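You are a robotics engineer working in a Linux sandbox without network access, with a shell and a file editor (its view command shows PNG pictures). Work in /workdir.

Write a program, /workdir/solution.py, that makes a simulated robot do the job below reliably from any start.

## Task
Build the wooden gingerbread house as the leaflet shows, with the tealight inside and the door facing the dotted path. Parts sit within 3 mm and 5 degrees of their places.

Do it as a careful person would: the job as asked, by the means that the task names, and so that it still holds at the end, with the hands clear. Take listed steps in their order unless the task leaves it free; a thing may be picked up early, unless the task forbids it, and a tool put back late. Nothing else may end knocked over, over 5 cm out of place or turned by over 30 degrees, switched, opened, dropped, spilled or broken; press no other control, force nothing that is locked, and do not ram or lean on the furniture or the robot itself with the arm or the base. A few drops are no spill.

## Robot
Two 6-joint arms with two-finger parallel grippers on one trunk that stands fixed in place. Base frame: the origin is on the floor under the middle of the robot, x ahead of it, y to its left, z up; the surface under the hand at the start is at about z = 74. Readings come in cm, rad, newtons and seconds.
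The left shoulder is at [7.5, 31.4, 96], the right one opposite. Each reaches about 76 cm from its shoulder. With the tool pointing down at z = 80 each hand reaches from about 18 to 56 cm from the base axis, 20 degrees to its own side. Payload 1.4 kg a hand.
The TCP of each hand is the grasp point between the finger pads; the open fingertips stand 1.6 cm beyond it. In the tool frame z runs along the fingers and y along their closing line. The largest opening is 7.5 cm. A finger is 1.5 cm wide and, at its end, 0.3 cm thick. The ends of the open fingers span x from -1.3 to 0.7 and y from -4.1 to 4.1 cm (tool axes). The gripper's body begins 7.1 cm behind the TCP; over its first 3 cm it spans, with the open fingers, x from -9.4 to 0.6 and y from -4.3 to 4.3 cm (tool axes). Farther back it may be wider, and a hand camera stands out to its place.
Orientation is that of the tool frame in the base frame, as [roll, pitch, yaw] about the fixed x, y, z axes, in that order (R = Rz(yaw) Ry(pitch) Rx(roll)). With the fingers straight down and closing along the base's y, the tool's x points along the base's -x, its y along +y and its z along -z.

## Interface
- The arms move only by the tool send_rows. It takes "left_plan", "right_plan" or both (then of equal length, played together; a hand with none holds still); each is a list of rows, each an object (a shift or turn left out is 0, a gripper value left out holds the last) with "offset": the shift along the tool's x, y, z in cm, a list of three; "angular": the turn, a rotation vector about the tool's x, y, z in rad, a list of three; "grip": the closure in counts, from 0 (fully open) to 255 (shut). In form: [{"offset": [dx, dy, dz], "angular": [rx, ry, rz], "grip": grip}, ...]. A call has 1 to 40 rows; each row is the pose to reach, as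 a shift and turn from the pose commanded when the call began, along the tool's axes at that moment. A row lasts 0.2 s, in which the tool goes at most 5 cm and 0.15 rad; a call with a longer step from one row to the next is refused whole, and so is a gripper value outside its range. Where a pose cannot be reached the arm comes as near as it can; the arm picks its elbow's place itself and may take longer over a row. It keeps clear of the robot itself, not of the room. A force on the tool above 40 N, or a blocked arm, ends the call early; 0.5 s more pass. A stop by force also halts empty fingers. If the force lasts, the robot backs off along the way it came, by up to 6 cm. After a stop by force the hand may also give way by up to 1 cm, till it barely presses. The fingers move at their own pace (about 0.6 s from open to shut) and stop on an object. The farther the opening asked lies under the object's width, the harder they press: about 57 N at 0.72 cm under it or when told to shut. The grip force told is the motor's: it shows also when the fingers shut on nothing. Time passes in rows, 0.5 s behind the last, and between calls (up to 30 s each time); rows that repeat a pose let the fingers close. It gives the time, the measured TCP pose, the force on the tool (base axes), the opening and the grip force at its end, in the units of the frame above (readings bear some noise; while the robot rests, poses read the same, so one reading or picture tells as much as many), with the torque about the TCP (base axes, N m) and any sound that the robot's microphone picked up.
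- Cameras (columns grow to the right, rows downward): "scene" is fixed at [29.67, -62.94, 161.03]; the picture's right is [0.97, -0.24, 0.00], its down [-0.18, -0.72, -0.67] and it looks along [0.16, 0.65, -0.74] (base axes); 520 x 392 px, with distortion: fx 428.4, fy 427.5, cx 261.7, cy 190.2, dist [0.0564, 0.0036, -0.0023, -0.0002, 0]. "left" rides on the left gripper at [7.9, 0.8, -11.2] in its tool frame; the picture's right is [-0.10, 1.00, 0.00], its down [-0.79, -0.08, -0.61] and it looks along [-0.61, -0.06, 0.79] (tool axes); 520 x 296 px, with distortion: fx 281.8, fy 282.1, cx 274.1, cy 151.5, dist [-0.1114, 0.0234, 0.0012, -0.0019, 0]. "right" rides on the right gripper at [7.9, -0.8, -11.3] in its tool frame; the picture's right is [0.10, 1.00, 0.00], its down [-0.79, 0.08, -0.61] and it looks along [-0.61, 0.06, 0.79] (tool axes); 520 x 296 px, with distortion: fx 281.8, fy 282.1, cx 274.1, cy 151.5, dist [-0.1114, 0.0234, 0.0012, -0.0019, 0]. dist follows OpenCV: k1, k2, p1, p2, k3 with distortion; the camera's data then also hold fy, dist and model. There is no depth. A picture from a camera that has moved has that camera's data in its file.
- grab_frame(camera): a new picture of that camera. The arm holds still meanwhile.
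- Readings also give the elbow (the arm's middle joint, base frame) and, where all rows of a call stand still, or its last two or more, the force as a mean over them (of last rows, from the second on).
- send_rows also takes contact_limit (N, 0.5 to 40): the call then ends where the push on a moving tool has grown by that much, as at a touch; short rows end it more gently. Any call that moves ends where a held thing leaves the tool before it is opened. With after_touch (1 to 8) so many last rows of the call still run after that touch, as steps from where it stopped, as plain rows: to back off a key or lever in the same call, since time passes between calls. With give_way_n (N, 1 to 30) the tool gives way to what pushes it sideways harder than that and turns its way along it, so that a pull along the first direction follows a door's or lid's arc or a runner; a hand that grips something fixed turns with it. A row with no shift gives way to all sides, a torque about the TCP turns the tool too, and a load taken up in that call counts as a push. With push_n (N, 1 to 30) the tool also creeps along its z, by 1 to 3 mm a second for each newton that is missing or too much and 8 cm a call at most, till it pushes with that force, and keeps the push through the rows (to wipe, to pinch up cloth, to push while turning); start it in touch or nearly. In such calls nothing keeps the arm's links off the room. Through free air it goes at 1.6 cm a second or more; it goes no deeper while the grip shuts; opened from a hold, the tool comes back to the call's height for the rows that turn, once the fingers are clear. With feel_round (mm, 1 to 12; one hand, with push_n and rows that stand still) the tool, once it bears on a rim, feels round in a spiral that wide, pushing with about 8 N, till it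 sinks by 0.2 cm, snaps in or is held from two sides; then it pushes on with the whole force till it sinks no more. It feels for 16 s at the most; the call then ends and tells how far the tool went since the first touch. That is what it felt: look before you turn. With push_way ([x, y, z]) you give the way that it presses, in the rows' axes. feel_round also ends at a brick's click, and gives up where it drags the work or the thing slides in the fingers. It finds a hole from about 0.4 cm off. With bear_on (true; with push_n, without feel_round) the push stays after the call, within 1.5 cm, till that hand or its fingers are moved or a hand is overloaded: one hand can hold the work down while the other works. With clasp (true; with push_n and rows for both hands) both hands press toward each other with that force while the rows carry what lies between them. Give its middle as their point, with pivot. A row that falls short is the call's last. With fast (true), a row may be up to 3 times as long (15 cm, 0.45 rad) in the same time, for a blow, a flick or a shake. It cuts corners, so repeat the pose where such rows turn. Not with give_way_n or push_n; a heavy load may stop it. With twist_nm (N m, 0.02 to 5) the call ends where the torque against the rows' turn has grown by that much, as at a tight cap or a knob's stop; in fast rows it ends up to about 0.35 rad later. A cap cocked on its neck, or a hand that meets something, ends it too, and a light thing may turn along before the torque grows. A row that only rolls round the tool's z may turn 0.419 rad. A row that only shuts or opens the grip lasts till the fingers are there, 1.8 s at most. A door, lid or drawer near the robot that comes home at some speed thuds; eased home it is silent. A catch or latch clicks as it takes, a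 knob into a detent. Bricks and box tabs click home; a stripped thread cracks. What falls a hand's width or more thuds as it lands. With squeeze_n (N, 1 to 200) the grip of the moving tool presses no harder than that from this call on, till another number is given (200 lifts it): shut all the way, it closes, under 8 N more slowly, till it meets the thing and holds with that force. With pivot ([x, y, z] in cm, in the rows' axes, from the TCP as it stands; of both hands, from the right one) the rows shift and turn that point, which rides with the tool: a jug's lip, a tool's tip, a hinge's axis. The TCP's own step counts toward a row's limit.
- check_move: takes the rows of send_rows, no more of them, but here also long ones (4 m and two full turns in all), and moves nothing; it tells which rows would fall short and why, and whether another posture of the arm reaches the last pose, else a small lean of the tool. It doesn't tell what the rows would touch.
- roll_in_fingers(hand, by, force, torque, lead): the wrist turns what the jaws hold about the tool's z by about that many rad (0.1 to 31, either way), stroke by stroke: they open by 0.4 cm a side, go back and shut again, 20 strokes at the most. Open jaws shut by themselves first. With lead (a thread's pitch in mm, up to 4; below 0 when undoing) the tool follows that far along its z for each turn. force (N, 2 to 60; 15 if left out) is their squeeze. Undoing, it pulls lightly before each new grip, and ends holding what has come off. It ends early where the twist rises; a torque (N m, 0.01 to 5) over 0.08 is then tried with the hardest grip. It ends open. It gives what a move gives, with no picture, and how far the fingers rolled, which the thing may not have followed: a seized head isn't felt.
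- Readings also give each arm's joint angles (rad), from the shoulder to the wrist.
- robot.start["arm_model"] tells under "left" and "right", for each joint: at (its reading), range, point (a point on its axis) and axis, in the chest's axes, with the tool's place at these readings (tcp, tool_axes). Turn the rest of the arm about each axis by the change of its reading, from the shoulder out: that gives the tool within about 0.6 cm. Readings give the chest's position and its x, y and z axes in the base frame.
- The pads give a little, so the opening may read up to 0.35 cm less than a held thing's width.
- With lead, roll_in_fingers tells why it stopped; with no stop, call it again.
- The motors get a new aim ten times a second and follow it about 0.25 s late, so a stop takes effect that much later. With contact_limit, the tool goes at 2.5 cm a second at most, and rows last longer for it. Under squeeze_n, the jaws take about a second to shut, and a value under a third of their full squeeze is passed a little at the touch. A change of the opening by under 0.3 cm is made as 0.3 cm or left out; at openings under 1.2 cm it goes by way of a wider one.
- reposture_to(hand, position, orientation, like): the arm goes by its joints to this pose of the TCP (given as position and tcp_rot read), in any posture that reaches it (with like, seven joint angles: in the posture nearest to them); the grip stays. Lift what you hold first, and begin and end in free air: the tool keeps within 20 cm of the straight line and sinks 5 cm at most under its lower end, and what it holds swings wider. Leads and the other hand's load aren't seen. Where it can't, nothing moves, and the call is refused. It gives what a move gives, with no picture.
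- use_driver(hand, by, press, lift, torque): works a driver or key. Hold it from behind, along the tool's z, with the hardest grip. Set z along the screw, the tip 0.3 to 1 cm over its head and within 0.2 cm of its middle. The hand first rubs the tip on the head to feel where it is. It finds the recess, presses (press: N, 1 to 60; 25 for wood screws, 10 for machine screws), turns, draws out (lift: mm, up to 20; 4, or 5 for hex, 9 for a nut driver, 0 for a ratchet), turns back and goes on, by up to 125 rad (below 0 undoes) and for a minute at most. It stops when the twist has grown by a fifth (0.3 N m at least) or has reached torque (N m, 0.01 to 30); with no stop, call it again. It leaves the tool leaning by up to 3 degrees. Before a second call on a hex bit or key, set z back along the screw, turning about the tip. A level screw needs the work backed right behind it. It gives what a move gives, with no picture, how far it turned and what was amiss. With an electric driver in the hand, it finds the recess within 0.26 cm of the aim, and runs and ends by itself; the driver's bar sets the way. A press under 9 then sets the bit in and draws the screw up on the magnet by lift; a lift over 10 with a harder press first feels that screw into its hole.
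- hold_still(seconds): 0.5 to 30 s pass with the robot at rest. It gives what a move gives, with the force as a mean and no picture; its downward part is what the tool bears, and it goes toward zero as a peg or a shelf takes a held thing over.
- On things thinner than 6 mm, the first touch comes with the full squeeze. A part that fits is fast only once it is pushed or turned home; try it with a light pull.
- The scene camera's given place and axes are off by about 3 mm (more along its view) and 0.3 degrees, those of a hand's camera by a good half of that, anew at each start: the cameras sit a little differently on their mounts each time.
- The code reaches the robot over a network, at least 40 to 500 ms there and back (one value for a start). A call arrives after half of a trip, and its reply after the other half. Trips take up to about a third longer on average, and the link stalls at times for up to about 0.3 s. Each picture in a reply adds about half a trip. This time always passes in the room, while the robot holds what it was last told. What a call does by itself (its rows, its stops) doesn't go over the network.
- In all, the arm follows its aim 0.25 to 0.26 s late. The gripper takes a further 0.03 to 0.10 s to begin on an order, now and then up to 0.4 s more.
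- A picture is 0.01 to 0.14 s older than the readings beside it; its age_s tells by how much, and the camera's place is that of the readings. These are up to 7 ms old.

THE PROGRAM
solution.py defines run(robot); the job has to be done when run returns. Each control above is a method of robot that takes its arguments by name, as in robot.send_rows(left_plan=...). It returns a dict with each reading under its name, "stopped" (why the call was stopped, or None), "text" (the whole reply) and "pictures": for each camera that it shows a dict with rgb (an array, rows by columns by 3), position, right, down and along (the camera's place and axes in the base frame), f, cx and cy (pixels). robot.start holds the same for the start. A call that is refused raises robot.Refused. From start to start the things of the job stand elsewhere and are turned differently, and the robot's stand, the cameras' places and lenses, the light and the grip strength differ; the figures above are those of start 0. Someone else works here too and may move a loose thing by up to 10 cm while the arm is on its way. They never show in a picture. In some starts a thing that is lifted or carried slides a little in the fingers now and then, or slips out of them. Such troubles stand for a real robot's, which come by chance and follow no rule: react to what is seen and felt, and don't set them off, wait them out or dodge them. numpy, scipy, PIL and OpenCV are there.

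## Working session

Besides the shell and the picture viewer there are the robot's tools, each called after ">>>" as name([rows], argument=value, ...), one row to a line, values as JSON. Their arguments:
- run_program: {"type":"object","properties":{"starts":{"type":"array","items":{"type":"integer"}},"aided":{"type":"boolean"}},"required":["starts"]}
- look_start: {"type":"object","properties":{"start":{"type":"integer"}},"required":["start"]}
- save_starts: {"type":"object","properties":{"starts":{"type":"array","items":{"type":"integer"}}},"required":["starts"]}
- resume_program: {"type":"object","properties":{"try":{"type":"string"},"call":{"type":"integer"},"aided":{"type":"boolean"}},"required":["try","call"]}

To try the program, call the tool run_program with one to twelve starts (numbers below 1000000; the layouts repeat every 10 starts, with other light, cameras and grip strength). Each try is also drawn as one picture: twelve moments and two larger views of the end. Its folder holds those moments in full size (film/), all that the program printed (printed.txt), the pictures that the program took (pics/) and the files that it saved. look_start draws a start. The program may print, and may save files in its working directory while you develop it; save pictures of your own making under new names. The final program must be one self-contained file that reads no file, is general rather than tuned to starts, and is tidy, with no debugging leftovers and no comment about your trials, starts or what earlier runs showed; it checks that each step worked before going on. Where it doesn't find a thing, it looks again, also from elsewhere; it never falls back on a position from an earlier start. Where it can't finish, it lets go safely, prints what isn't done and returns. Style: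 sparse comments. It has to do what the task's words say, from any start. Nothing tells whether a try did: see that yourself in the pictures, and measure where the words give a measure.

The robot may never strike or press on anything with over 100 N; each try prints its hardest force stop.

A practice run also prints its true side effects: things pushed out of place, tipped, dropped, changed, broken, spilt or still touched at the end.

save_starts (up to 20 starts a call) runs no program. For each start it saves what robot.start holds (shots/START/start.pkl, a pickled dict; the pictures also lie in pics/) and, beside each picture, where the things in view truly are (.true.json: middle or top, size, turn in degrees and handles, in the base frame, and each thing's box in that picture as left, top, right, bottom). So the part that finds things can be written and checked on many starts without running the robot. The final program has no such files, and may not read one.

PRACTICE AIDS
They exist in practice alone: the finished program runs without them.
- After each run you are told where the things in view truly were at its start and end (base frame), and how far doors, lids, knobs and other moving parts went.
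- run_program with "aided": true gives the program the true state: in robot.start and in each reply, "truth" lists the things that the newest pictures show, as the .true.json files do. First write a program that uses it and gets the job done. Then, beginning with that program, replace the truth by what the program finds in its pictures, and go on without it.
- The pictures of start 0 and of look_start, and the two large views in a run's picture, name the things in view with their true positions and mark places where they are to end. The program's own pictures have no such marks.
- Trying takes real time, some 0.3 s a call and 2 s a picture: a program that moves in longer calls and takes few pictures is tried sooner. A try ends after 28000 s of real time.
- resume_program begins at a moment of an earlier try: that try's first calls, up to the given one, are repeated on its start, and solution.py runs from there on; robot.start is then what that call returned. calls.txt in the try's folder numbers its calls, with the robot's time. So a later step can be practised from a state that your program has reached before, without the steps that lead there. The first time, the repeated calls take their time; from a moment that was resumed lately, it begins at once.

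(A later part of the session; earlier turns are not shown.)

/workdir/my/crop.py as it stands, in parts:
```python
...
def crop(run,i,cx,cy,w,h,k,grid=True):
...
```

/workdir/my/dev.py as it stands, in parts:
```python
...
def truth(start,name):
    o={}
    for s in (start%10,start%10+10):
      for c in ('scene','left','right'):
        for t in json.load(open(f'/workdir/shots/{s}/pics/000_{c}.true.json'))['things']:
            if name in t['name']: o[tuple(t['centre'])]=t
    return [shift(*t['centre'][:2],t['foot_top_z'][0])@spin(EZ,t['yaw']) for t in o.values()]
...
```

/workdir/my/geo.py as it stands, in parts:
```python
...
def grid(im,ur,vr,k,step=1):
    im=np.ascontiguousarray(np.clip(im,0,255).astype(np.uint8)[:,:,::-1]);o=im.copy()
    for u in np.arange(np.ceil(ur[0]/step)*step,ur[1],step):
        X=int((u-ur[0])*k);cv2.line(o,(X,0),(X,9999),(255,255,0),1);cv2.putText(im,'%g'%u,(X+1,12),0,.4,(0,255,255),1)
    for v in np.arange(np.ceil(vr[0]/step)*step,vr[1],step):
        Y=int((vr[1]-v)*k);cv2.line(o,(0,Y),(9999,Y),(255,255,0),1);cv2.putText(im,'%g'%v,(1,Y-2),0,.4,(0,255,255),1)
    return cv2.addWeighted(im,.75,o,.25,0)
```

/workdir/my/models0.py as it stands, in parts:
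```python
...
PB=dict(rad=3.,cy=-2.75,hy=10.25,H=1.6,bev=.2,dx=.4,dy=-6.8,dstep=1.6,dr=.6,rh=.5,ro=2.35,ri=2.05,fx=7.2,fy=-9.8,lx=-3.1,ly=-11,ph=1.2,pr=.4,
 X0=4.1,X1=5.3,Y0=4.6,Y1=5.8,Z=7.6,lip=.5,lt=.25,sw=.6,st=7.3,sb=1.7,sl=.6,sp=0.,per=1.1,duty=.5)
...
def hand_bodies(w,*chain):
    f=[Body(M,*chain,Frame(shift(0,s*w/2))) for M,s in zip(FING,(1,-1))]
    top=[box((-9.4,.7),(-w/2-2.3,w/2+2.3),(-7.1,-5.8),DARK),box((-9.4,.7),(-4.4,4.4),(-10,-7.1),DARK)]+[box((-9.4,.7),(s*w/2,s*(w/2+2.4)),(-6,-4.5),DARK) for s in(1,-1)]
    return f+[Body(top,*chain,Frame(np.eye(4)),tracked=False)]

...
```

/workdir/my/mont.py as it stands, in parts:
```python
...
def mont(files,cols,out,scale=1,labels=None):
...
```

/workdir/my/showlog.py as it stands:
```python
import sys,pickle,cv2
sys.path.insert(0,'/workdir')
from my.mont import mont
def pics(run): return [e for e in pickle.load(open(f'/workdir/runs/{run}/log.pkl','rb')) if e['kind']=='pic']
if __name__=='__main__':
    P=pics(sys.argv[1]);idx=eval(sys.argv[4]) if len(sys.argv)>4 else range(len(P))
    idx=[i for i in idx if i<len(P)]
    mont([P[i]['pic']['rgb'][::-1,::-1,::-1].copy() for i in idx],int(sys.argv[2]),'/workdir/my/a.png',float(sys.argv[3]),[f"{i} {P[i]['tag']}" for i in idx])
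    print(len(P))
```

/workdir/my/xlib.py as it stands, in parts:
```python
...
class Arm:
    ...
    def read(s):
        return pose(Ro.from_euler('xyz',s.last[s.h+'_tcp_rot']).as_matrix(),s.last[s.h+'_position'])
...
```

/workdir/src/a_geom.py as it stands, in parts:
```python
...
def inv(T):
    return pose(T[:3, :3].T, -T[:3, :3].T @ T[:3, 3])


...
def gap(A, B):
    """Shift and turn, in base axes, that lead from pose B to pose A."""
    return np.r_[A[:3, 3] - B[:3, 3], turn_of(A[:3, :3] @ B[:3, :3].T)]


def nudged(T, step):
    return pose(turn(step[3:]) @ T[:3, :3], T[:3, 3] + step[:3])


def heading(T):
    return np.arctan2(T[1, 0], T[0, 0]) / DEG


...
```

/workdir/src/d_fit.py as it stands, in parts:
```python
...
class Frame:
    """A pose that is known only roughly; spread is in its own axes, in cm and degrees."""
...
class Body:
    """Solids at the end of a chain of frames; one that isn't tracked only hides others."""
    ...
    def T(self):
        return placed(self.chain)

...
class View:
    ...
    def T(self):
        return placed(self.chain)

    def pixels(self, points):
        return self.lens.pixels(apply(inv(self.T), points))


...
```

```bash
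cd /workdir; cat my/kin.py my/xlib.py my/x3.py; python3 -c "
import json
for t in json.load(open('shots/7/pics/000_scene.true.json'))['things']: print(t)
"; python3 my/showlog.py 007_start7 4 0.75 "range(5,36)"
```

```text
import numpy as np
from scipy.spatial.transform import Rotation as Ro
def rotv(w):
    t=np.linalg.norm(w)
    if t<1e-12: return np.eye(3)
    x,y,z=w/t;K=np.array([[0,-z,y],[z,0,-x],[-y,x,0]])
    return np.eye(3)+np.sin(t)*K+(1-np.cos(t))*K@K
def logr(R): return Ro.from_matrix(R).as_rotvec()
def pose(R=np.eye(3),p=(0,0,0)):
    T=np.eye(4);T[:3,:3]=R;T[:3,3]=p;return T
def inv(T): return pose(T[:3,:3].T,-T[:3,:3].T@T[:3,3])
DOWN=np.diag([-1.,1,-1])
def ori(yaw=0,pitch=0,roll=0):
    return (Ro.from_euler('z',yaw,degrees=True)*Ro.from_euler('y',-pitch,degrees=True)*Ro.from_euler('x',roll,degrees=True)).as_matrix()@DOWN
J6=[0,1,3,4,5,6]
class Kin:
    def __init__(s,start,h):
        m=start['arm_model'][h]
        C=pose(np.array(start['chest axes']).T,start['chest position'])
        s.q0=np.array(m['at'])[J6];s.lim=np.array(m['range'])[J6]
        s.pt=np.array(m['point'])[J6]@C[:3,:3].T+C[:3,3];ax=np.array(m['axis'])[J6]@C[:3,:3].T
        s.ax=ax/np.linalg.norm(ax,axis=1)[:,None]
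        s.T0=C@pose(Ro.from_matrix(np.array(m['tool_axes']).T).as_matrix(),m['tcp'])
    def fk(s,q,jac=False):
        T=np.eye(4);A=[];P=[]
        for i in range(6):
            A.append(T[:3,:3]@s.ax[i]);P.append(T[:3,:3]@s.pt[i]+T[:3,3])
            R=rotv(s.ax[i]*(q[i]-s.q0[i]));T=T@pose(R,s.pt[i]-R@s.pt[i])
        T=T@s.T0
        if not jac: return T
        A=np.array(A);P=np.array(P)
        return T,np.r_[np.cross(A,T[:3,3]-P).T,A.T]
    def ik(s,T,q=None,it=60):
        q=np.array([0,.6,1.3,1.,1.57,0]) if q is None else np.array(q,float)
        W=np.array([1,1,1,20,20,20.])
        for k in range(it):
            F,J=s.fk(q,True)
            e=np.r_[T[:3,3]-F[:3,3],logr(T[:3,:3]@F[:3,:3].T)]*W
            n=np.linalg.norm(e)
            if n<1e-4: break
            J=J*W[:,None]
            d=np.linalg.solve(J.T@J+np.eye(6)*min(1.,n)*.3,J.T@e)
            q=np.clip(q+d*min(1,.4/np.abs(d).max()),s.lim[:,0],s.lim[:,1])
        return q,n
import pickle,time
np.set_printoptions(precision=3,suppress=True,linewidth=170)
class Arm:
    def __init__(s,robot,h,log):
        s.r=robot;s.h=h;s.last=robot.start;s.k=Kin(robot.start,h);s.log=log
        s.T=s.read();s.q=s.qread()
        p=robot.start['pictures'][h]
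        s.C=inv(s.T)@pose(Ro.from_matrix(np.array([p['right'],p['down'],p['along']]).T).as_matrix(),p['position'])
    def qread(s): return np.array(s.last[s.h+'_joint angles'])[J6]
    def read(s):
        return pose(Ro.from_euler('xyz',s.last[s.h+'_tcp_rot']).as_matrix(),s.last[s.h+'_position'])
    def reset(s):
        T=s.read()
        s.last=s.r.reposture_to(hand=s.h,position=list(T[:3,3]),orientation=list(Ro.from_matrix(T[:3,:3]).as_euler('xyz')),like=list(s.last[s.h+'_joint angles']))
        s.T=T;s.q=s.k.ik(T,s.qread())[0]
    def ok(s,T):
        q,n=s.k.ik(T,s.q)
        if n>.01: q,n=s.k.ik(T)
        return q if n<.01 and q[2]>.42 else None
    def goq(s,q,v=3.,hold=0,grip=None,**kw):
        T=s.k.fk(q)
        n=int(max(1,np.ceil(np.linalg.norm(T[:3,3]-s.T[:3,3])*1.2/v),np.ceil(np.abs(q-s.q).max()/.1),np.ceil(np.linalg.norm(logr(s.T[:3,:3].T@T[:3,:3]))/.11)))
        return s.send([s.k.fk(s.q+(q-s.q)*k/n) for k in range(1,n+1)]+[T]*hold,q,grip,**kw)
    def go(s,T,v=3.,hold=0,grip=None,**kw):
        q=s.ok(T)
        if q is None: print('unreachable',s.h,T[:3,3]);return False
        d=T[:3,3]-s.T[:3,3];w=logr(s.T[:3,:3].T@T[:3,:3])
        n=int(max(1,np.ceil(np.linalg.norm(d)/v),np.ceil(np.linalg.norm(w)/.12)))
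        P=[pose(s.T[:3,:3]@rotv(w*k/n),s.T[:3,3]+d*k/n) for k in range(1,n+1)]
        if any(s.ok(p) is None for p in P): print('joint path');return s.goq(q,v,hold,grip,**kw)
        return s.send(P+[T]*hold,q,grip,**kw)
    def send(s,P,q,grip=None,**kw):
        rows=[]
        for T in P:
            D=inv(s.T)@T;rows.append(dict(offset=list(D[:3,3]),angular=list(logr(D[:3,:3]))))
            if grip is not None: rows[-1]['grip']=grip
        s.last=s.r.send_rows(**{s.h+'_plan':rows},**kw)
        q0=s.q;s.T=P[-1];s.q=q
        M=s.read()
        if 0: print(s.h,'to',s.T[:3,3].round(1),'err',(M[:3,3]-s.T[:3,3]).round(2),'dq',q-q0,'qerr',s.qread()-q,s.last[s.h+'_force'],s.last['stopped'] or '')
        s.log.append(dict(kind='move',h=s.h,q=q,q0=q0,T=s.T,r={k:v for k,v in s.last.items() if k!='pictures'}))
        bad=[(k,v) for k,v in s.last.items() if 'out of reach' in k]
        if bad or s.last['stopped']: print(bad,s.last['stopped']);s.reset()
        return True
    def viewpose(s,target,dist,R,uv=(0,0)):
        d=np.array([uv[0],uv[1],1.]);d/=np.linalg.norm(d)
        return pose(R,np.array(target)-R@s.C[:3,:3]@d*dist-R@s.C[:3,3])
    def snap(s,tag,cam=None):
        r=s.r.grab_frame(camera=cam or s.h)
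        s.log.append(dict(kind='pic',h=cam or s.h,tag=tag,pic=r['pictures'][cam or s.h],truth=r.get('truth'),q=s.qread(),qc=s.q,T=s.read()))
        return r
    def look(s,tag,target,dist,R,uv=(0,-.25)):
        for d in np.arange(dist,dist+20,1.):
            T=s.viewpose(target,d,R,uv);q=s.ok(T)
            if q is not None and q[2]>.55:
                s.go(T,hold=1);return s.snap(tag)
        print('no view',tag)
def run(robot):
    log=[]
    L=Arm(robot,'left',log);R=Arm(robot,'right',log)
    tr={}
    for t in robot.start['truth']: tr.setdefault(t['name'],[]).append(t)
    B=np.array(tr['snowy house base'][0]['centre'])
    def safe(A,tag,target,Rm,zmin,dist=14,uv=(0,-.15)):
        for d in np.arange(dist,45,.5):
            T=A.viewpose(target,d,Rm,uv)
            pts=np.array([[0,0,1.6,1],[7.9,0,-8.7,1],[10,0,-11,1],[-9.4,4,-7,1],[-9.4,-4,-7,1],[0,4,1.6,1],[0,-4,1.6,1]])@T.T
            q=A.ok(T)
            if pts[:,2].min()>zmin and q is not None and q[2]>.5:
                A.go(T,hold=1);A.snap(tag);return
        print('no view',tag)
    try:
        L.reset();R.reset()
        R.go(pose(ori(0,0),[29,-42,98]));L.go(pose(ori(-10,10),[38,25,98]))
        for yaw,p in ((-30,10),(-10,20),(0,35),(-60,10),(-85,0),(-30,-10)):
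            safe(L,'base',[B[0]+2,B[1],77],ori(yaw,p),84)
        for yaw,p in ((-10,0),(-40,-10)):
            safe(L,'base',[B[0]-2,B[1]+4,81],ori(yaw,p),83.5,uv=(0,0))
        L.go(pose(ori(0,0),[40,20,94]))
        for n in ('battery tealight','wooden fir','striped lamp post'):
            for t in tr.get(n,[]):
                for yaw,p in ((0,15),(0,-5)):
                    safe(L,n,t['centre'],ori(yaw,p),82,uv=(0,-.3))
        L.go(pose(ori(0,0),[40,25,94]))
        G=[np.array(tr[n][0]['centre']) for n in ('door gable','window gable')]
        for g in G:
            for yaw,p in ((0,25),(25,20),(-25,20)):
                safe(L,'gable',g+[-2,0,0],ori(yaw,p),88.5,uv=(0,-.12))
        L.go(pose(ori(0,0),[45,28,95]))
        for yaw,p,r in ((80,0,20),(-80,0,-20),(105,0,25),(-105,0,-25)):
            safe(L,'holder',(G[0]+G[1])/2+[-2,0,-1],ori(yaw,p,r),89.5,uv=(0,-.1))
            L.go(pose(ori(0,0),[45,28,97]))
        L.go(pose(ori(0,0),[28,42,98]))
        R.go(pose(ori(10,10),[40,-22,96]))
        for yaw,p in ((30,10),(10,25),(60,10),(85,0),(30,-10)):
            safe(R,'base',[B[0]+2,B[1],77],ori(yaw,p),84)
        for t in tr['roof panel']:
            for yaw,p in ((0,-15),(0,25),(70,0),(-70,0)):
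                safe(R,'roof',t['centre'],ori(yaw,p),83)
        for n in ('ridge bar','chimney'):
            for yaw,p in ((0,25),(10,40),(40,30),(-30,30)):
                safe(R,n,tr[n][0]['centre'],ori(yaw,p),79.5,uv=(0,-.3))
        R.go(pose(ori(0,0),[35,-22,96]))
        L.go(pose(ori(-80,30),[38,16,96]))
        for yaw in (0,90,-80):
            R.go(pose(ori(yaw,0),[36,-12,90]));L.snap('gripper')
            R.go(R.T,grip=255,hold=4);L.snap('gripper');R.snap('own')
            R.go(R.T,grip=0,hold=4)
    finally:
        pickle.dump(log,open('log.pkl','wb'))
{'name': 'snowy house base', 'centre': [49.0, 0.3, 77.8], 'size': [20.0, 20.5, 7.6], 'yaw': -91.0, 'tilt': 0, 'foot_top_z': [74.0, 81.6], 'box': [204, 172, 307, 256]}
{'name': 'door gable', 'centre': [60.8, 30.7, 81.0], 'size': [8.1, 1.2, 12.3], 'yaw': -98.0, 'tilt': 0, 'foot_top_z': [74.8, 87.1], 'box': [248, 100, 258, 145]}
{'name': 'window gable', 'centre': [59.2, 19.3, 81.0], 'size': [8.1, 0.6, 12.3], 'yaw': -98.0, 'tilt': 0, 'foot_top_z': [74.8, 87.1], 'box': [258, 122, 268, 169]}
{'name': 'side wall', 'centre': [56.0, 31.4, 77.9], 'size': [9.1, 0.6, 6.2], 'yaw': -98.0, 'tilt': 0, 'foot_top_z': [74.8, 81.0], 'box': [232, 113, 241, 148]}
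{'name': 'side wall', 'centre': [54.5, 19.9, 77.9], 'size': [9.1, 0.6, 6.2], 'yaw': -98.0, 'tilt': 0, 'foot_top_z': [74.8, 81.0], 'box': [241, 136, 251, 173]}
{'name': 'roof panel', 'centre': [47.8, -17.0, 75.2], 'size': [8.2, 13.8, 2.4], 'yaw': -95.0, 'tilt': 0, 'foot_top_z': [74.0, 76.4], 'box': [243, 250, 317, 297]}
{'name': 'roof panel', 'centre': [44.9, -29.8, 75.2], 'size': [8.2, 13.8, 2.4], 'yaw': -95.0, 'tilt': 0, 'foot_top_z': [74.0, 76.4], 'box': [252, 299, 337, 359]}
{'name': 'ridge bar', 'centre': [63.0, -18.6, 75.2], 'size': [2.4, 13.2, 2.5], 'yaw': -14.0, 'tilt': 0, 'foot_top_z': [74.0, 76.5], 'box': [332, 231, 361, 282]}
{'name': 'chimney', 'centre': [71.7, -29.1, 75.6], 'size': [2.6, 2.6, 3.3], 'yaw': -73.0, 'tilt': 0, 'foot_top_z': [74.0, 77.3], 'box': [403, 267, 419, 286]}
{'name': 'battery tealight', 'centre': [45.5, 14.9, 75.8], 'size': [3.7, 3.7, 3.6], 'yaw': -112.0, 'tilt': 0, 'foot_top_z': [74.0, 77.6], 'box': [214, 174, 229, 189]}
{'name': 'wooden fir', 'centre': [40.4, 22.2, 77.1], 'size': [3.2, 3.2, 6.2], 'yaw': -53.0, 'tilt': 0, 'foot_top_z': [74.0, 80.2], 'box': [188, 160, 200, 175]}
{'name': 'wooden fir', 'centre': [47.6, 25.4, 77.1], 'size': [3.2, 3.2, 6.2], 'yaw': -65.0, 'tilt': 0, 'foot_top_z': [74.0, 80.2], 'box': [210, 141, 222, 162]}
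{'name': 'striped lamp post', 'centre': [37.5, 28.2, 77.1], 'size': [2.2, 2.2, 6.2], 'yaw': -89.0, 'tilt': 0, 'foot_top_z': [74.0, 80.2], 'box': [173, 144, 179, 152]}
45
```

View /workdir/my/a.png

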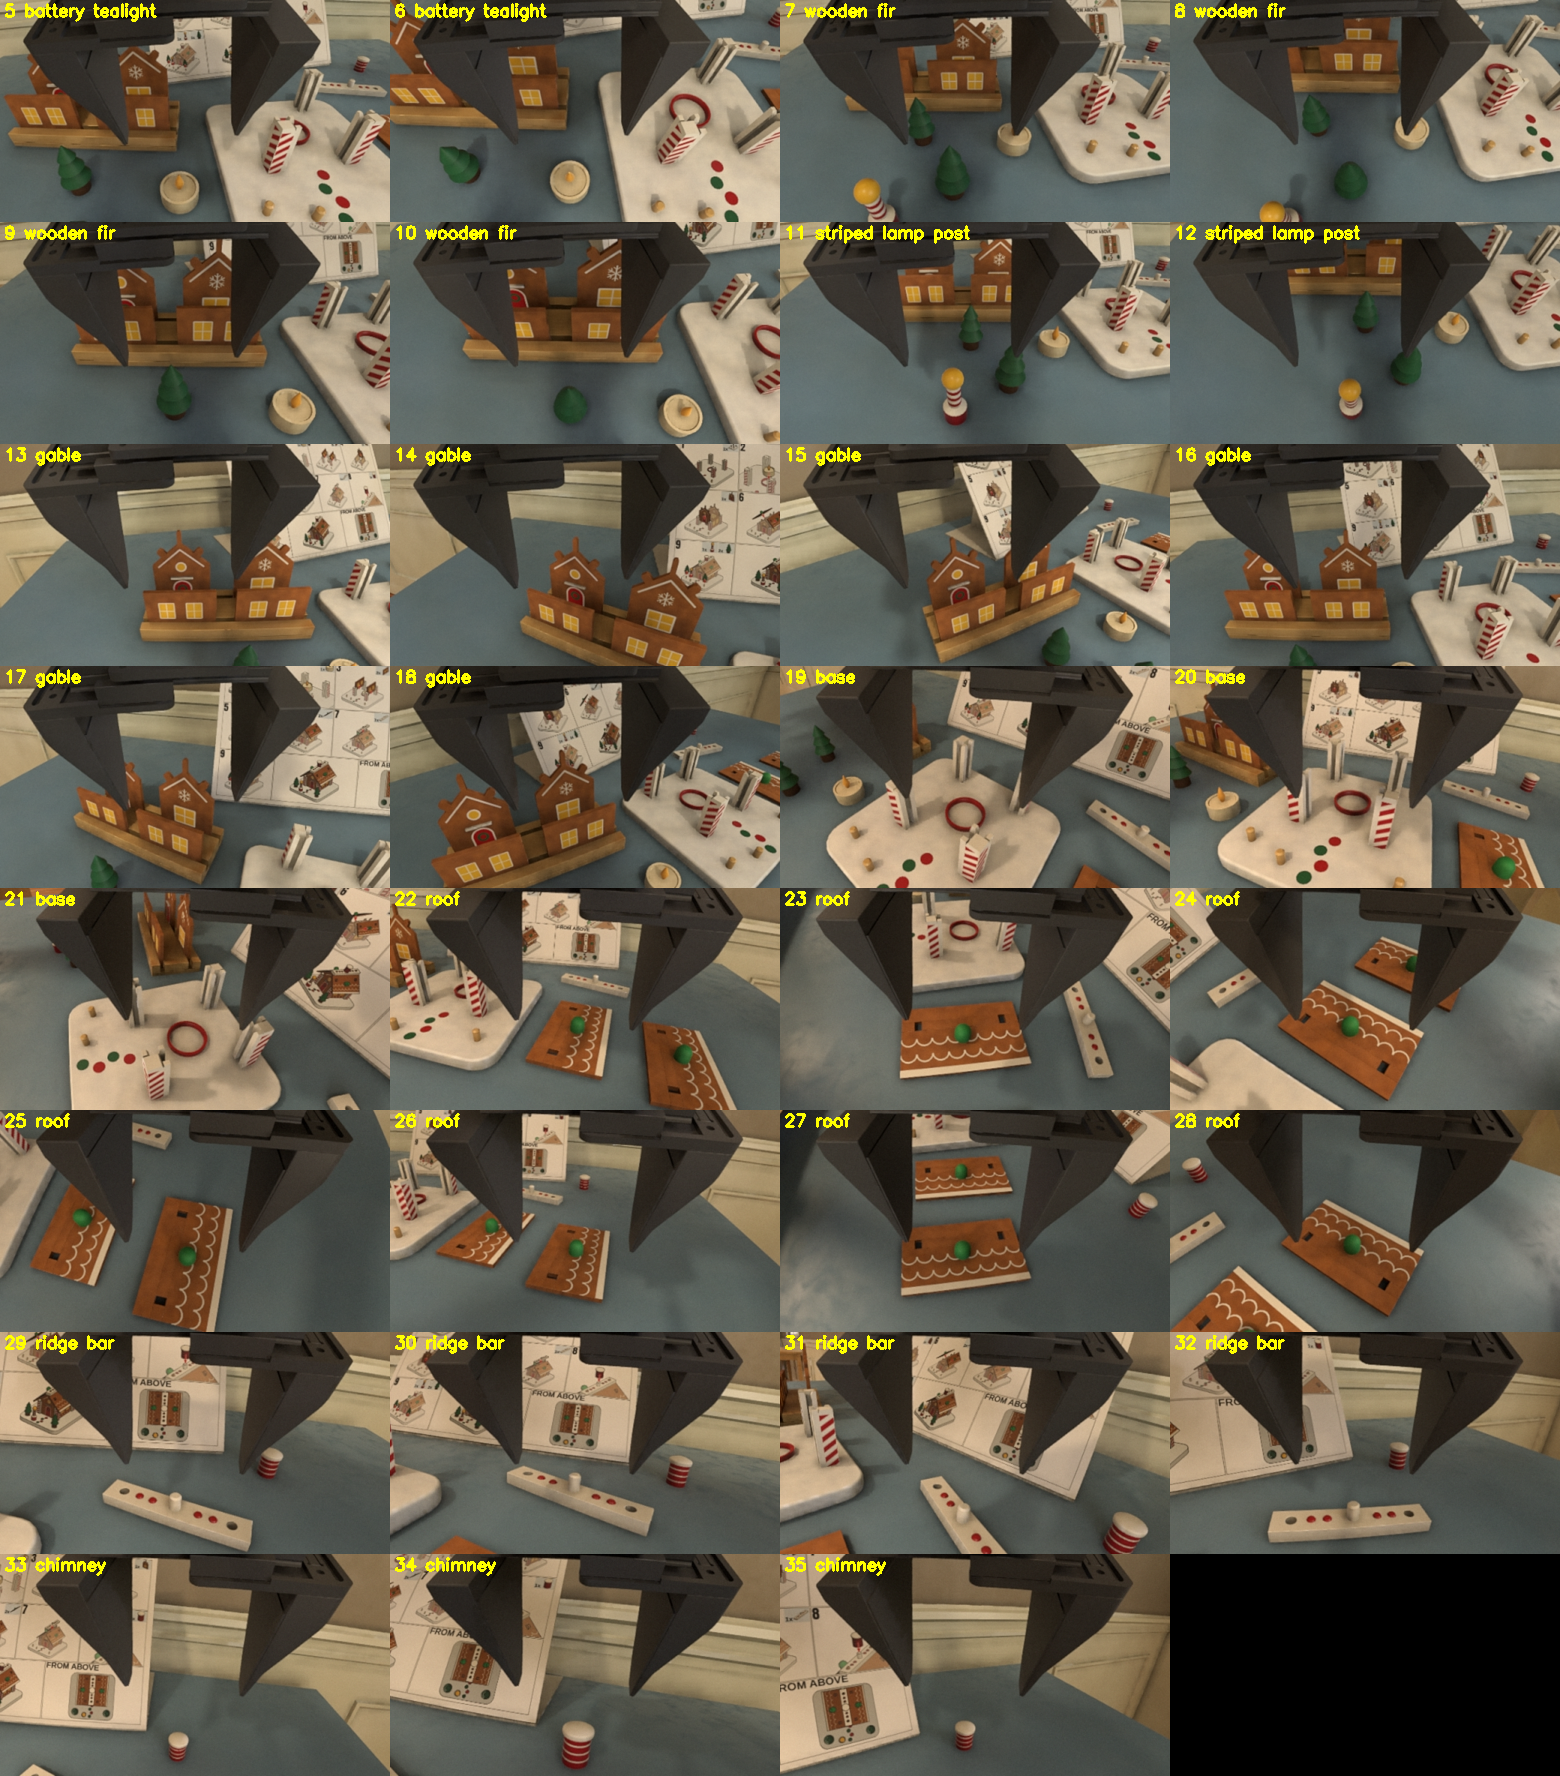

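```bash
cd /workdir; python3 my/showlog.py 007_start2 5 0.6 "range(5,40)"; cp my/a.png my/b.png; python3 -c "
from my.crop import *
r='007_start7'
mont([crop(r,13,300,180,260,160,3),crop(r,14,300,200,260,160,3),crop(r,16,190,190,260,160,3),crop(r,18,190,200,260,160,3)],2,'my/a.png')
"
```

```text
43
```

View /workdir/my/a.png

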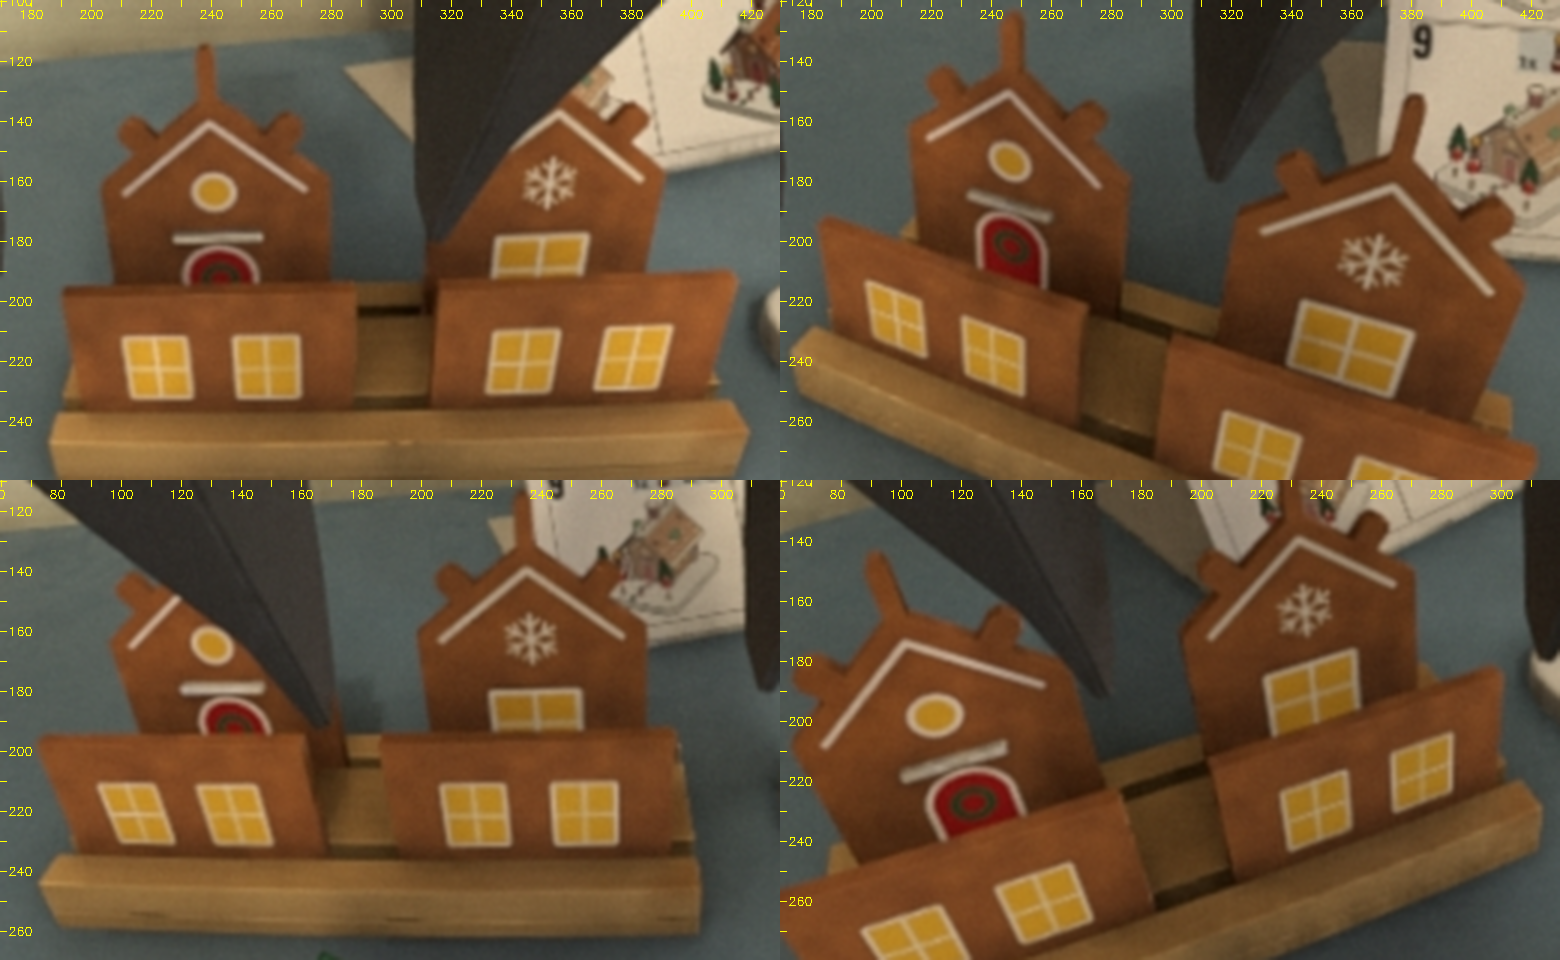

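View /workdir/my/b.png

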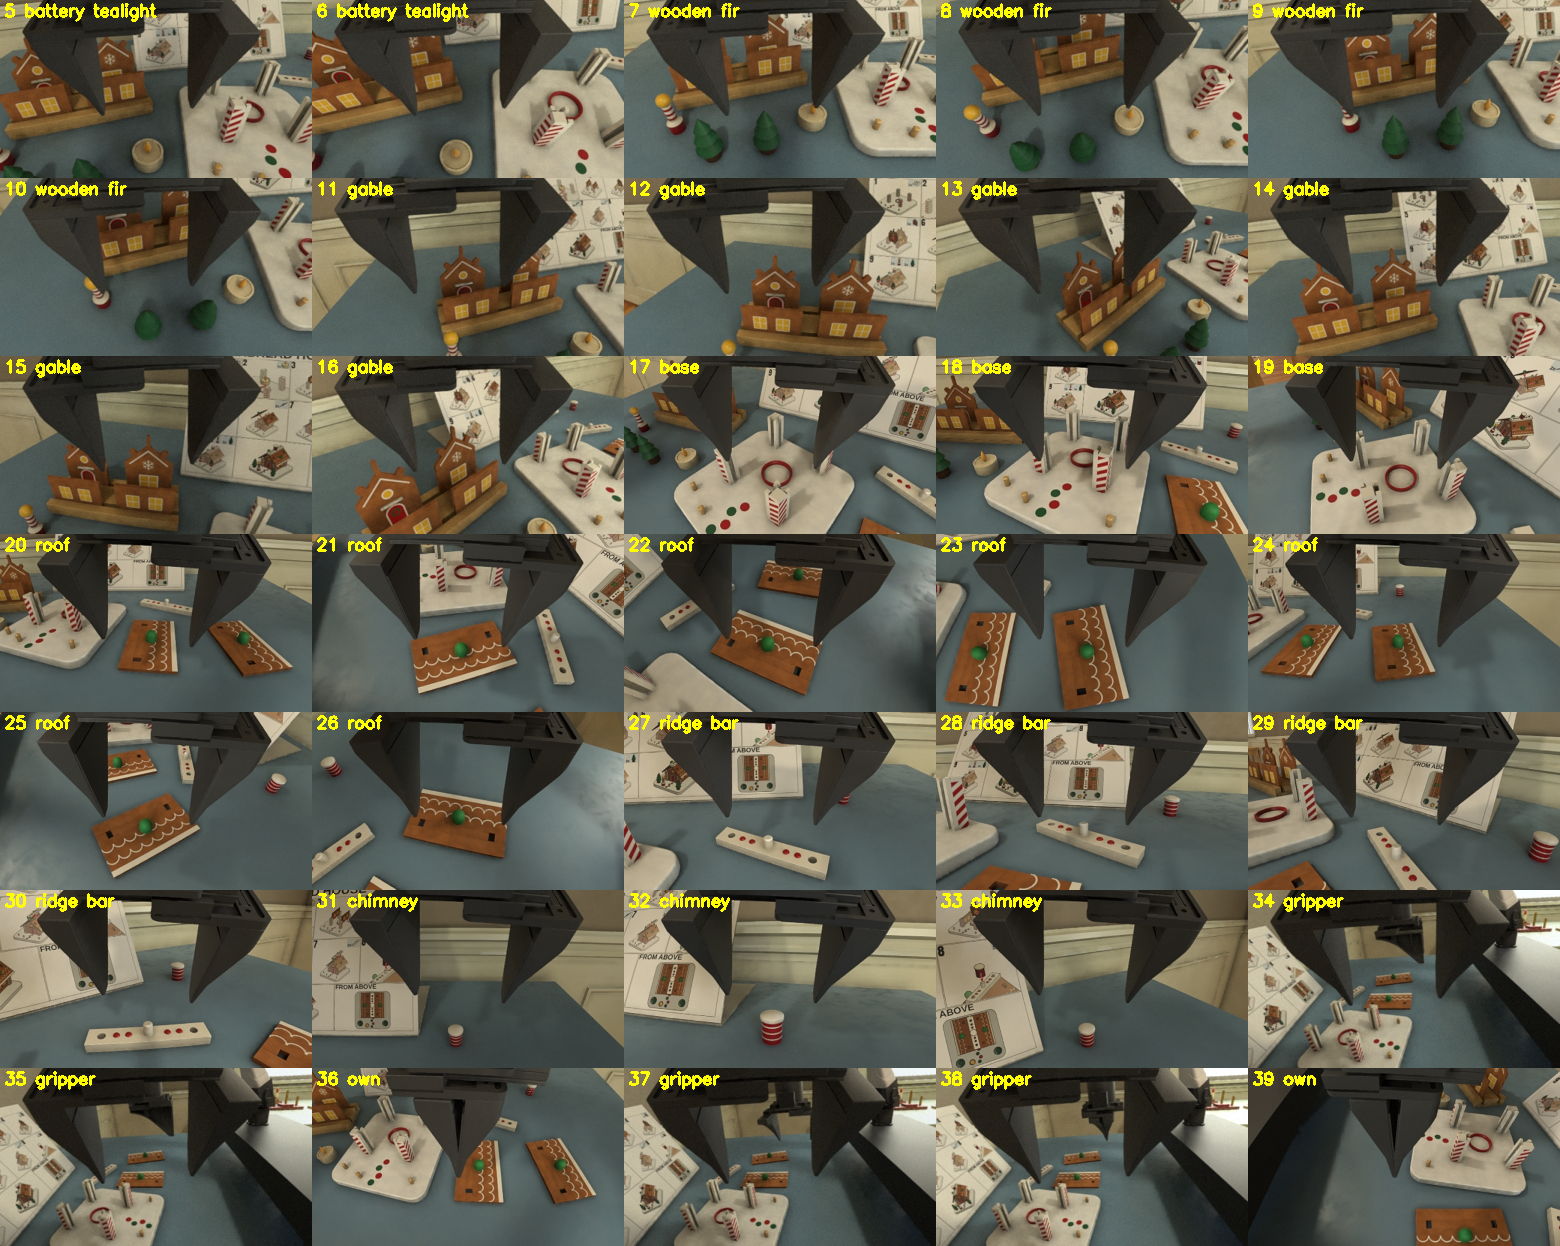

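```bash
cd /workdir; cat > /tmp/t1.py <<'E'
exec(open('/workdir/my/dev.py').read())
tp=pickle.load(open('my/toolposes.pkl','rb'));print(type(tp)); 
if isinstance(tp,dict):
    for k,v in tp.items(): print(k,type(v),len(v) if hasattr(v,'__len__') else '')
else: print(len(tp),tp[0])
bc=pickle.load(open('my/basecams.pkl','rb'));print(type(bc),len(bc)); print(list(bc.keys()) if isinstance(bc,dict) else bc[0])
print(pickle.load(open('my/PB.pkl','rb')))
for s in (7,2):
  for n in ('gable','side wall','holder','rack'):
    print(s,n,[(T[:3,3],round(heading(T))) for T in truth(s,n)])
import glob
for f in sorted(glob.glob('runs/007_start7/*')): print(f)
E
python3 /tmp/t1.py; head -c 1500 runs/007_start7/*.json 2>/dev/null | head -30
```

```text
<class 'dict'>
('007_start7', 'left') <class 'numpy.ndarray'> 4
('007_start7', 0) <class 'dict'> 6
('007_start7', 1) <class 'dict'> 6
('007_start7', 2) <class 'dict'> 6
('007_start7', 3) <class 'dict'> 6
('007_start7', 4) <class 'dict'> 6
('007_start7', 5) <class 'dict'> 6
('007_start7', 6) <class 'dict'> 6
('007_start7', 7) <class 'dict'> 6
('007_start7', 8) <class 'dict'> 6
('007_start7', 9) <class 'dict'> 6
('007_start7', 10) <class 'dict'> 6
('007_start7', 16) <class 'dict'> 6
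('007_start7', 18) <class 'dict'> 6
('007_start7', 'right') <class 'numpy.ndarray'> 4
('007_start7', 19) <class 'dict'> 6
('007_start7', 20) <class 'dict'> 6
('007_start7', 21) <class 'dict'> 6
('007_start7', 22) <class 'dict'> 6
('007_start7', 31) <class 'dict'> 6
('007_start2', 'left') <class 'numpy.ndarray'> 4
('007_start2', 0) <class 'dict'> 6
('007_start2', 1) <class 'dict'> 6
('007_start2', 2) <class 'dict'> 6
('007_start2', 3) <class 'dict'> 6
('007_start2', 4) <class 'dict'> 6
('007_start2', 5) <class 'dict'> 6
('007_start2', 6) <class 'dict'> 6
('007_start2', 7) <class 'dict'> 6
('007_start2', 8) <class 'dict'> 6
('007_start2', 14) <class 'dict'> 6
('007_start2', 16) <class 'dict'> 6
('007_start2', 'right') <class 'numpy.ndarray'> 4
('007_start2', 17) <class 'dict'> 6
('007_start2', 18) <class 'dict'> 6
('007_start2', 19) <class 'dict'> 6
('007_start2', 20) <class 'dict'> 6
('008_start1', 'left') <class 'numpy.ndarray'> 4
('008_start1', 0) <class 'dict'> 6
('008_start1', 1) <class 'dict'> 6
('008_start1', 2) <class 'dict'> 6
('008_start1', 3) <class 'dict'> 6
('008_start1', 4) <class 'dict'> 6
('008_start1', 5) <class 'dict'> 6
('008_start1', 6) <class 'dict'> 6
('008_start1', 7) <class 'dict'> 6
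('008_start1', 8) <class 'dict'> 6
('008_start1', 9) <class 'dict'> 6
('008_start1', 10) <class 'dict'> 6
('008_start1', 11) <class 'dict'> 6
('008_start1', 12) <class 'dict'> 6
('008_start1', 13) <class 'dict'> 6
('008_start1', 14) <class 'dict'> 6
('008_start1', 15) <class 'dict'> 6
('008_start1', 16) <class 'dict'> 6
('008_start1', 17) <class 'dict'> 6
('008_start1', 18) <class 'dict'> 6
('008_start1', 19) <class 'dict'> 6
('008_start1', 20) <class 'dict'> 6
('008_start1', 21) <class 'dict'> 6
('008_start1', 22) <class 'dict'> 6
('008_start1', 23) <class 'dict'> 6
('008_start1', 24) <class 'dict'> 6
('008_start1', 25) <class 'dict'> 6
('008_start1', 26) <class 'dict'> 6
('008_start1', 27) <class 'dict'> 6
('008_start1', 28) <class 'dict'> 6
('008_start1', 29) <class 'dict'> 6
('008_start1', 30) <class 'dict'> 6
('008_start1', 31) <class 'dict'> 6
<class 'dict'> 16
[('007_start7', 0), ('007_start7', 1), ('007_start7', 2), ('007_start7', 3), ('007_start7', 4), ('007_start7', 19), ('007_start7', 20), ('007_start7', 21), ('007_start2', 0), ('007_start2', 1), ('007_start2', 2), ('007_start2', 3), ('007_start2', 4), ('007_start2', 17), ('007_start2', 18), ('007_start2', 19)]
{'rad': 2.5230575344921613, 'cy': -2.772595417918176, 'hy': 10.245841951069524, 'H': 1.6, 'bev': 0.15871547961899848, 'dx': 0.4, 'dy': -6.8, 'dstep': 1.6, 'dr': 0.6285772854595433, 'rh': 0.5513171090192991, 'ro': 2.3405608052429274, 'ri': 2.005718184135558, 'fx': 7.1, 'fy': -9.9, 'lx': -3.0, 'ly': -11.0, 'ph': 1.246140404728565, 'pr': 0.38916322406986037, 'X0': 4.1, 'X1': 5.429241454392409, 'Y0': 4.6, 'Y1': 5.943287980601674, 'Z': 7.618270786082252, 'lip': 0.45, 'lt': 0.3, 'sw': 0.5991045818469064, 'st': 7.07747216722264, 'sb': 1.65, 'sl': 0.6259846488856867, 'sp': 0.33972002218296327, 'per': 1.1040621659621697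, 'duty': 0.5197168418911547, 'bb': 0.24571264864946066}
7 gable [(array([60.8, 30.7, 74.8]), -98), (array([59.2, 19.3, 74.8]), -98)]
7 side wall [(array([56. , 31.4, 74.8]), -98), (array([54.5, 19.9, 74.8]), -98)]
7 holder [(array([57.6, 25.3, 74. ]), -98)]
7 rack []
2 gable [(array([59.1, 33.8, 74.8]), -80), (array([61.2, 22.4, 74.8]), -80)]
2 side wall [(array([54.4, 33. , 74.8]), -80), (array([56.5, 21.6, 74.8]), -80), (array([54.4, 32.9, 74.8]), -80), (array([56.5, 21.5, 74.8]), -80)]
2 holder [(array([57.8, 27.7, 74. ]), -80)]
2 rack []
runs/007_start7/calls.txt
runs/007_start7/film
runs/007_start7/film.png
runs/007_start7/log.pkl
runs/007_start7/pics
runs/007_start7/printed.txt
runs/007_start7/solution.py
```

```bash
cd /workdir; cat >> my/dev.py <<'E'
_tp=pickle.load(open('/workdir/my/toolposes.pkl','rb'));_pc={}
def P_(run):
    if run not in _pc:_pc[run]=pics(run)
    return _pc[run]
def cam_guess(run,i):
    e=P_(run)[i];h=e['h']
    if (run,i) in _tp: return _tp[run,i]['true']@_tp[run,h] if 'true' in _tp[run,i] else None
E
cat > /tmp/t1.py <<'E'
exec(open('/workdir/my/dev.py').read())
print(_tp['007_start7',16]);print(_tp['007_start7','left'])
E
python3 /tmp/t1.py
```

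```text
{'T': array([[-0.9 ,  0.02,  0.43, 45.1 ],
       [ 0.02,  1.  , -0.  , 19.75],
       [-0.43,  0.01, -0.9 , 90.07],
       [ 0.  ,  0.  ,  0.  ,  1.  ]]), 'qr': array([0.26, 0.36, 1.74, 0.64, 1.67, 0.23]), 'd': array([ 0.02, -0.05,  0.05, -0.04,  0.02,  0.01]), 'h': 'left', 'qc': array([0.27, 0.34, 1.76, 0.62, 1.68, 0.24]), 'tag': 'gable'}
[[ -0.1   -0.79  -0.61   7.75]
 [  1.    -0.08  -0.06   0.59]
 [  0.    -0.61   0.79 -11.35]
 [  0.     0.     0.     1.  ]]
```

```bash
cd /workdir; python3 - <<'E'
s=open('my/dev.py').read()
s=s[:s.index('def cam_guess')]
s+='''def cam_guess(run,i):
    e=P_(run)[i];h=e['h']
    if (run,i) in _tp: return _tp[run,i]['T']@_tp[run,h]
    ds=[gap(np.eye(4),np.eye(4))]
    ds=[gap(inv(P_(run)[k[1]]['T'])@v['T'],np.eye(4)) for k,v in _tp.items() if k[0]==run and not isinstance(k[1],str) and v['h']==h]
    return e['T']@nudged(np.eye(4),np.median(ds,0))@_tp[run,h]
def mkview(run,i,spread=(.7,.7,.7,1.5,1.5,1.5)): return View(P_(run)[i]['pic'],Frame(cam_guess(run,i),spread))
def fingers(run,i,v):
    h=P_(run)[i]['h'];return [Body(b.solids,v.chain[0],Frame(inv(_tp[run,h])),*b.chain,tracked=False) for b in hand_bodies(7.5)]
def orthov(view,T,plane,ur,vr,k,off=0):
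    U,V,N={'xz':(0,2,1),'xy':(0,1,2),'yz':(1,2,0)}[plane]
    u=np.arange(ur[0],ur[1],1/k)+.5/k;v=np.arange(vr[1],vr[0],-1/k)-.5/k
    P=T[:3,3]+off*T[:3,N]+u[None,:,None]*T[:3,U]+v[:,None,None]*T[:3,V]
    uv=view.pixels(P).astype(np.float32)
    return grid(cv2.remap(view.rgb,uv[...,0],uv[...,1],cv2.INTER_CUBIC),ur,vr,k)
'''
open('my/dev.py','w').write(s)
E
cat > /tmp/t1.py <<'E'
exec(open('/workdir/my/dev.py').read())
r='007_start7';G=truth(7,'gable');W=truth(7,'side wall')
ims=[orthov(mkview(r,16),G[1],'xz',(-5,5),(0,13),45,-.3),orthov(mkview(r,18),G[0],'xz',(-5,5),(0,13),45,-.3),orthov(mkview(r,16),W[1],'xz',(-6,6),(-2,11),45,-.3)]
mont(ims,3,'my/a.png')
E
python3 /tmp/t1.py
```

```text
(no output)
```

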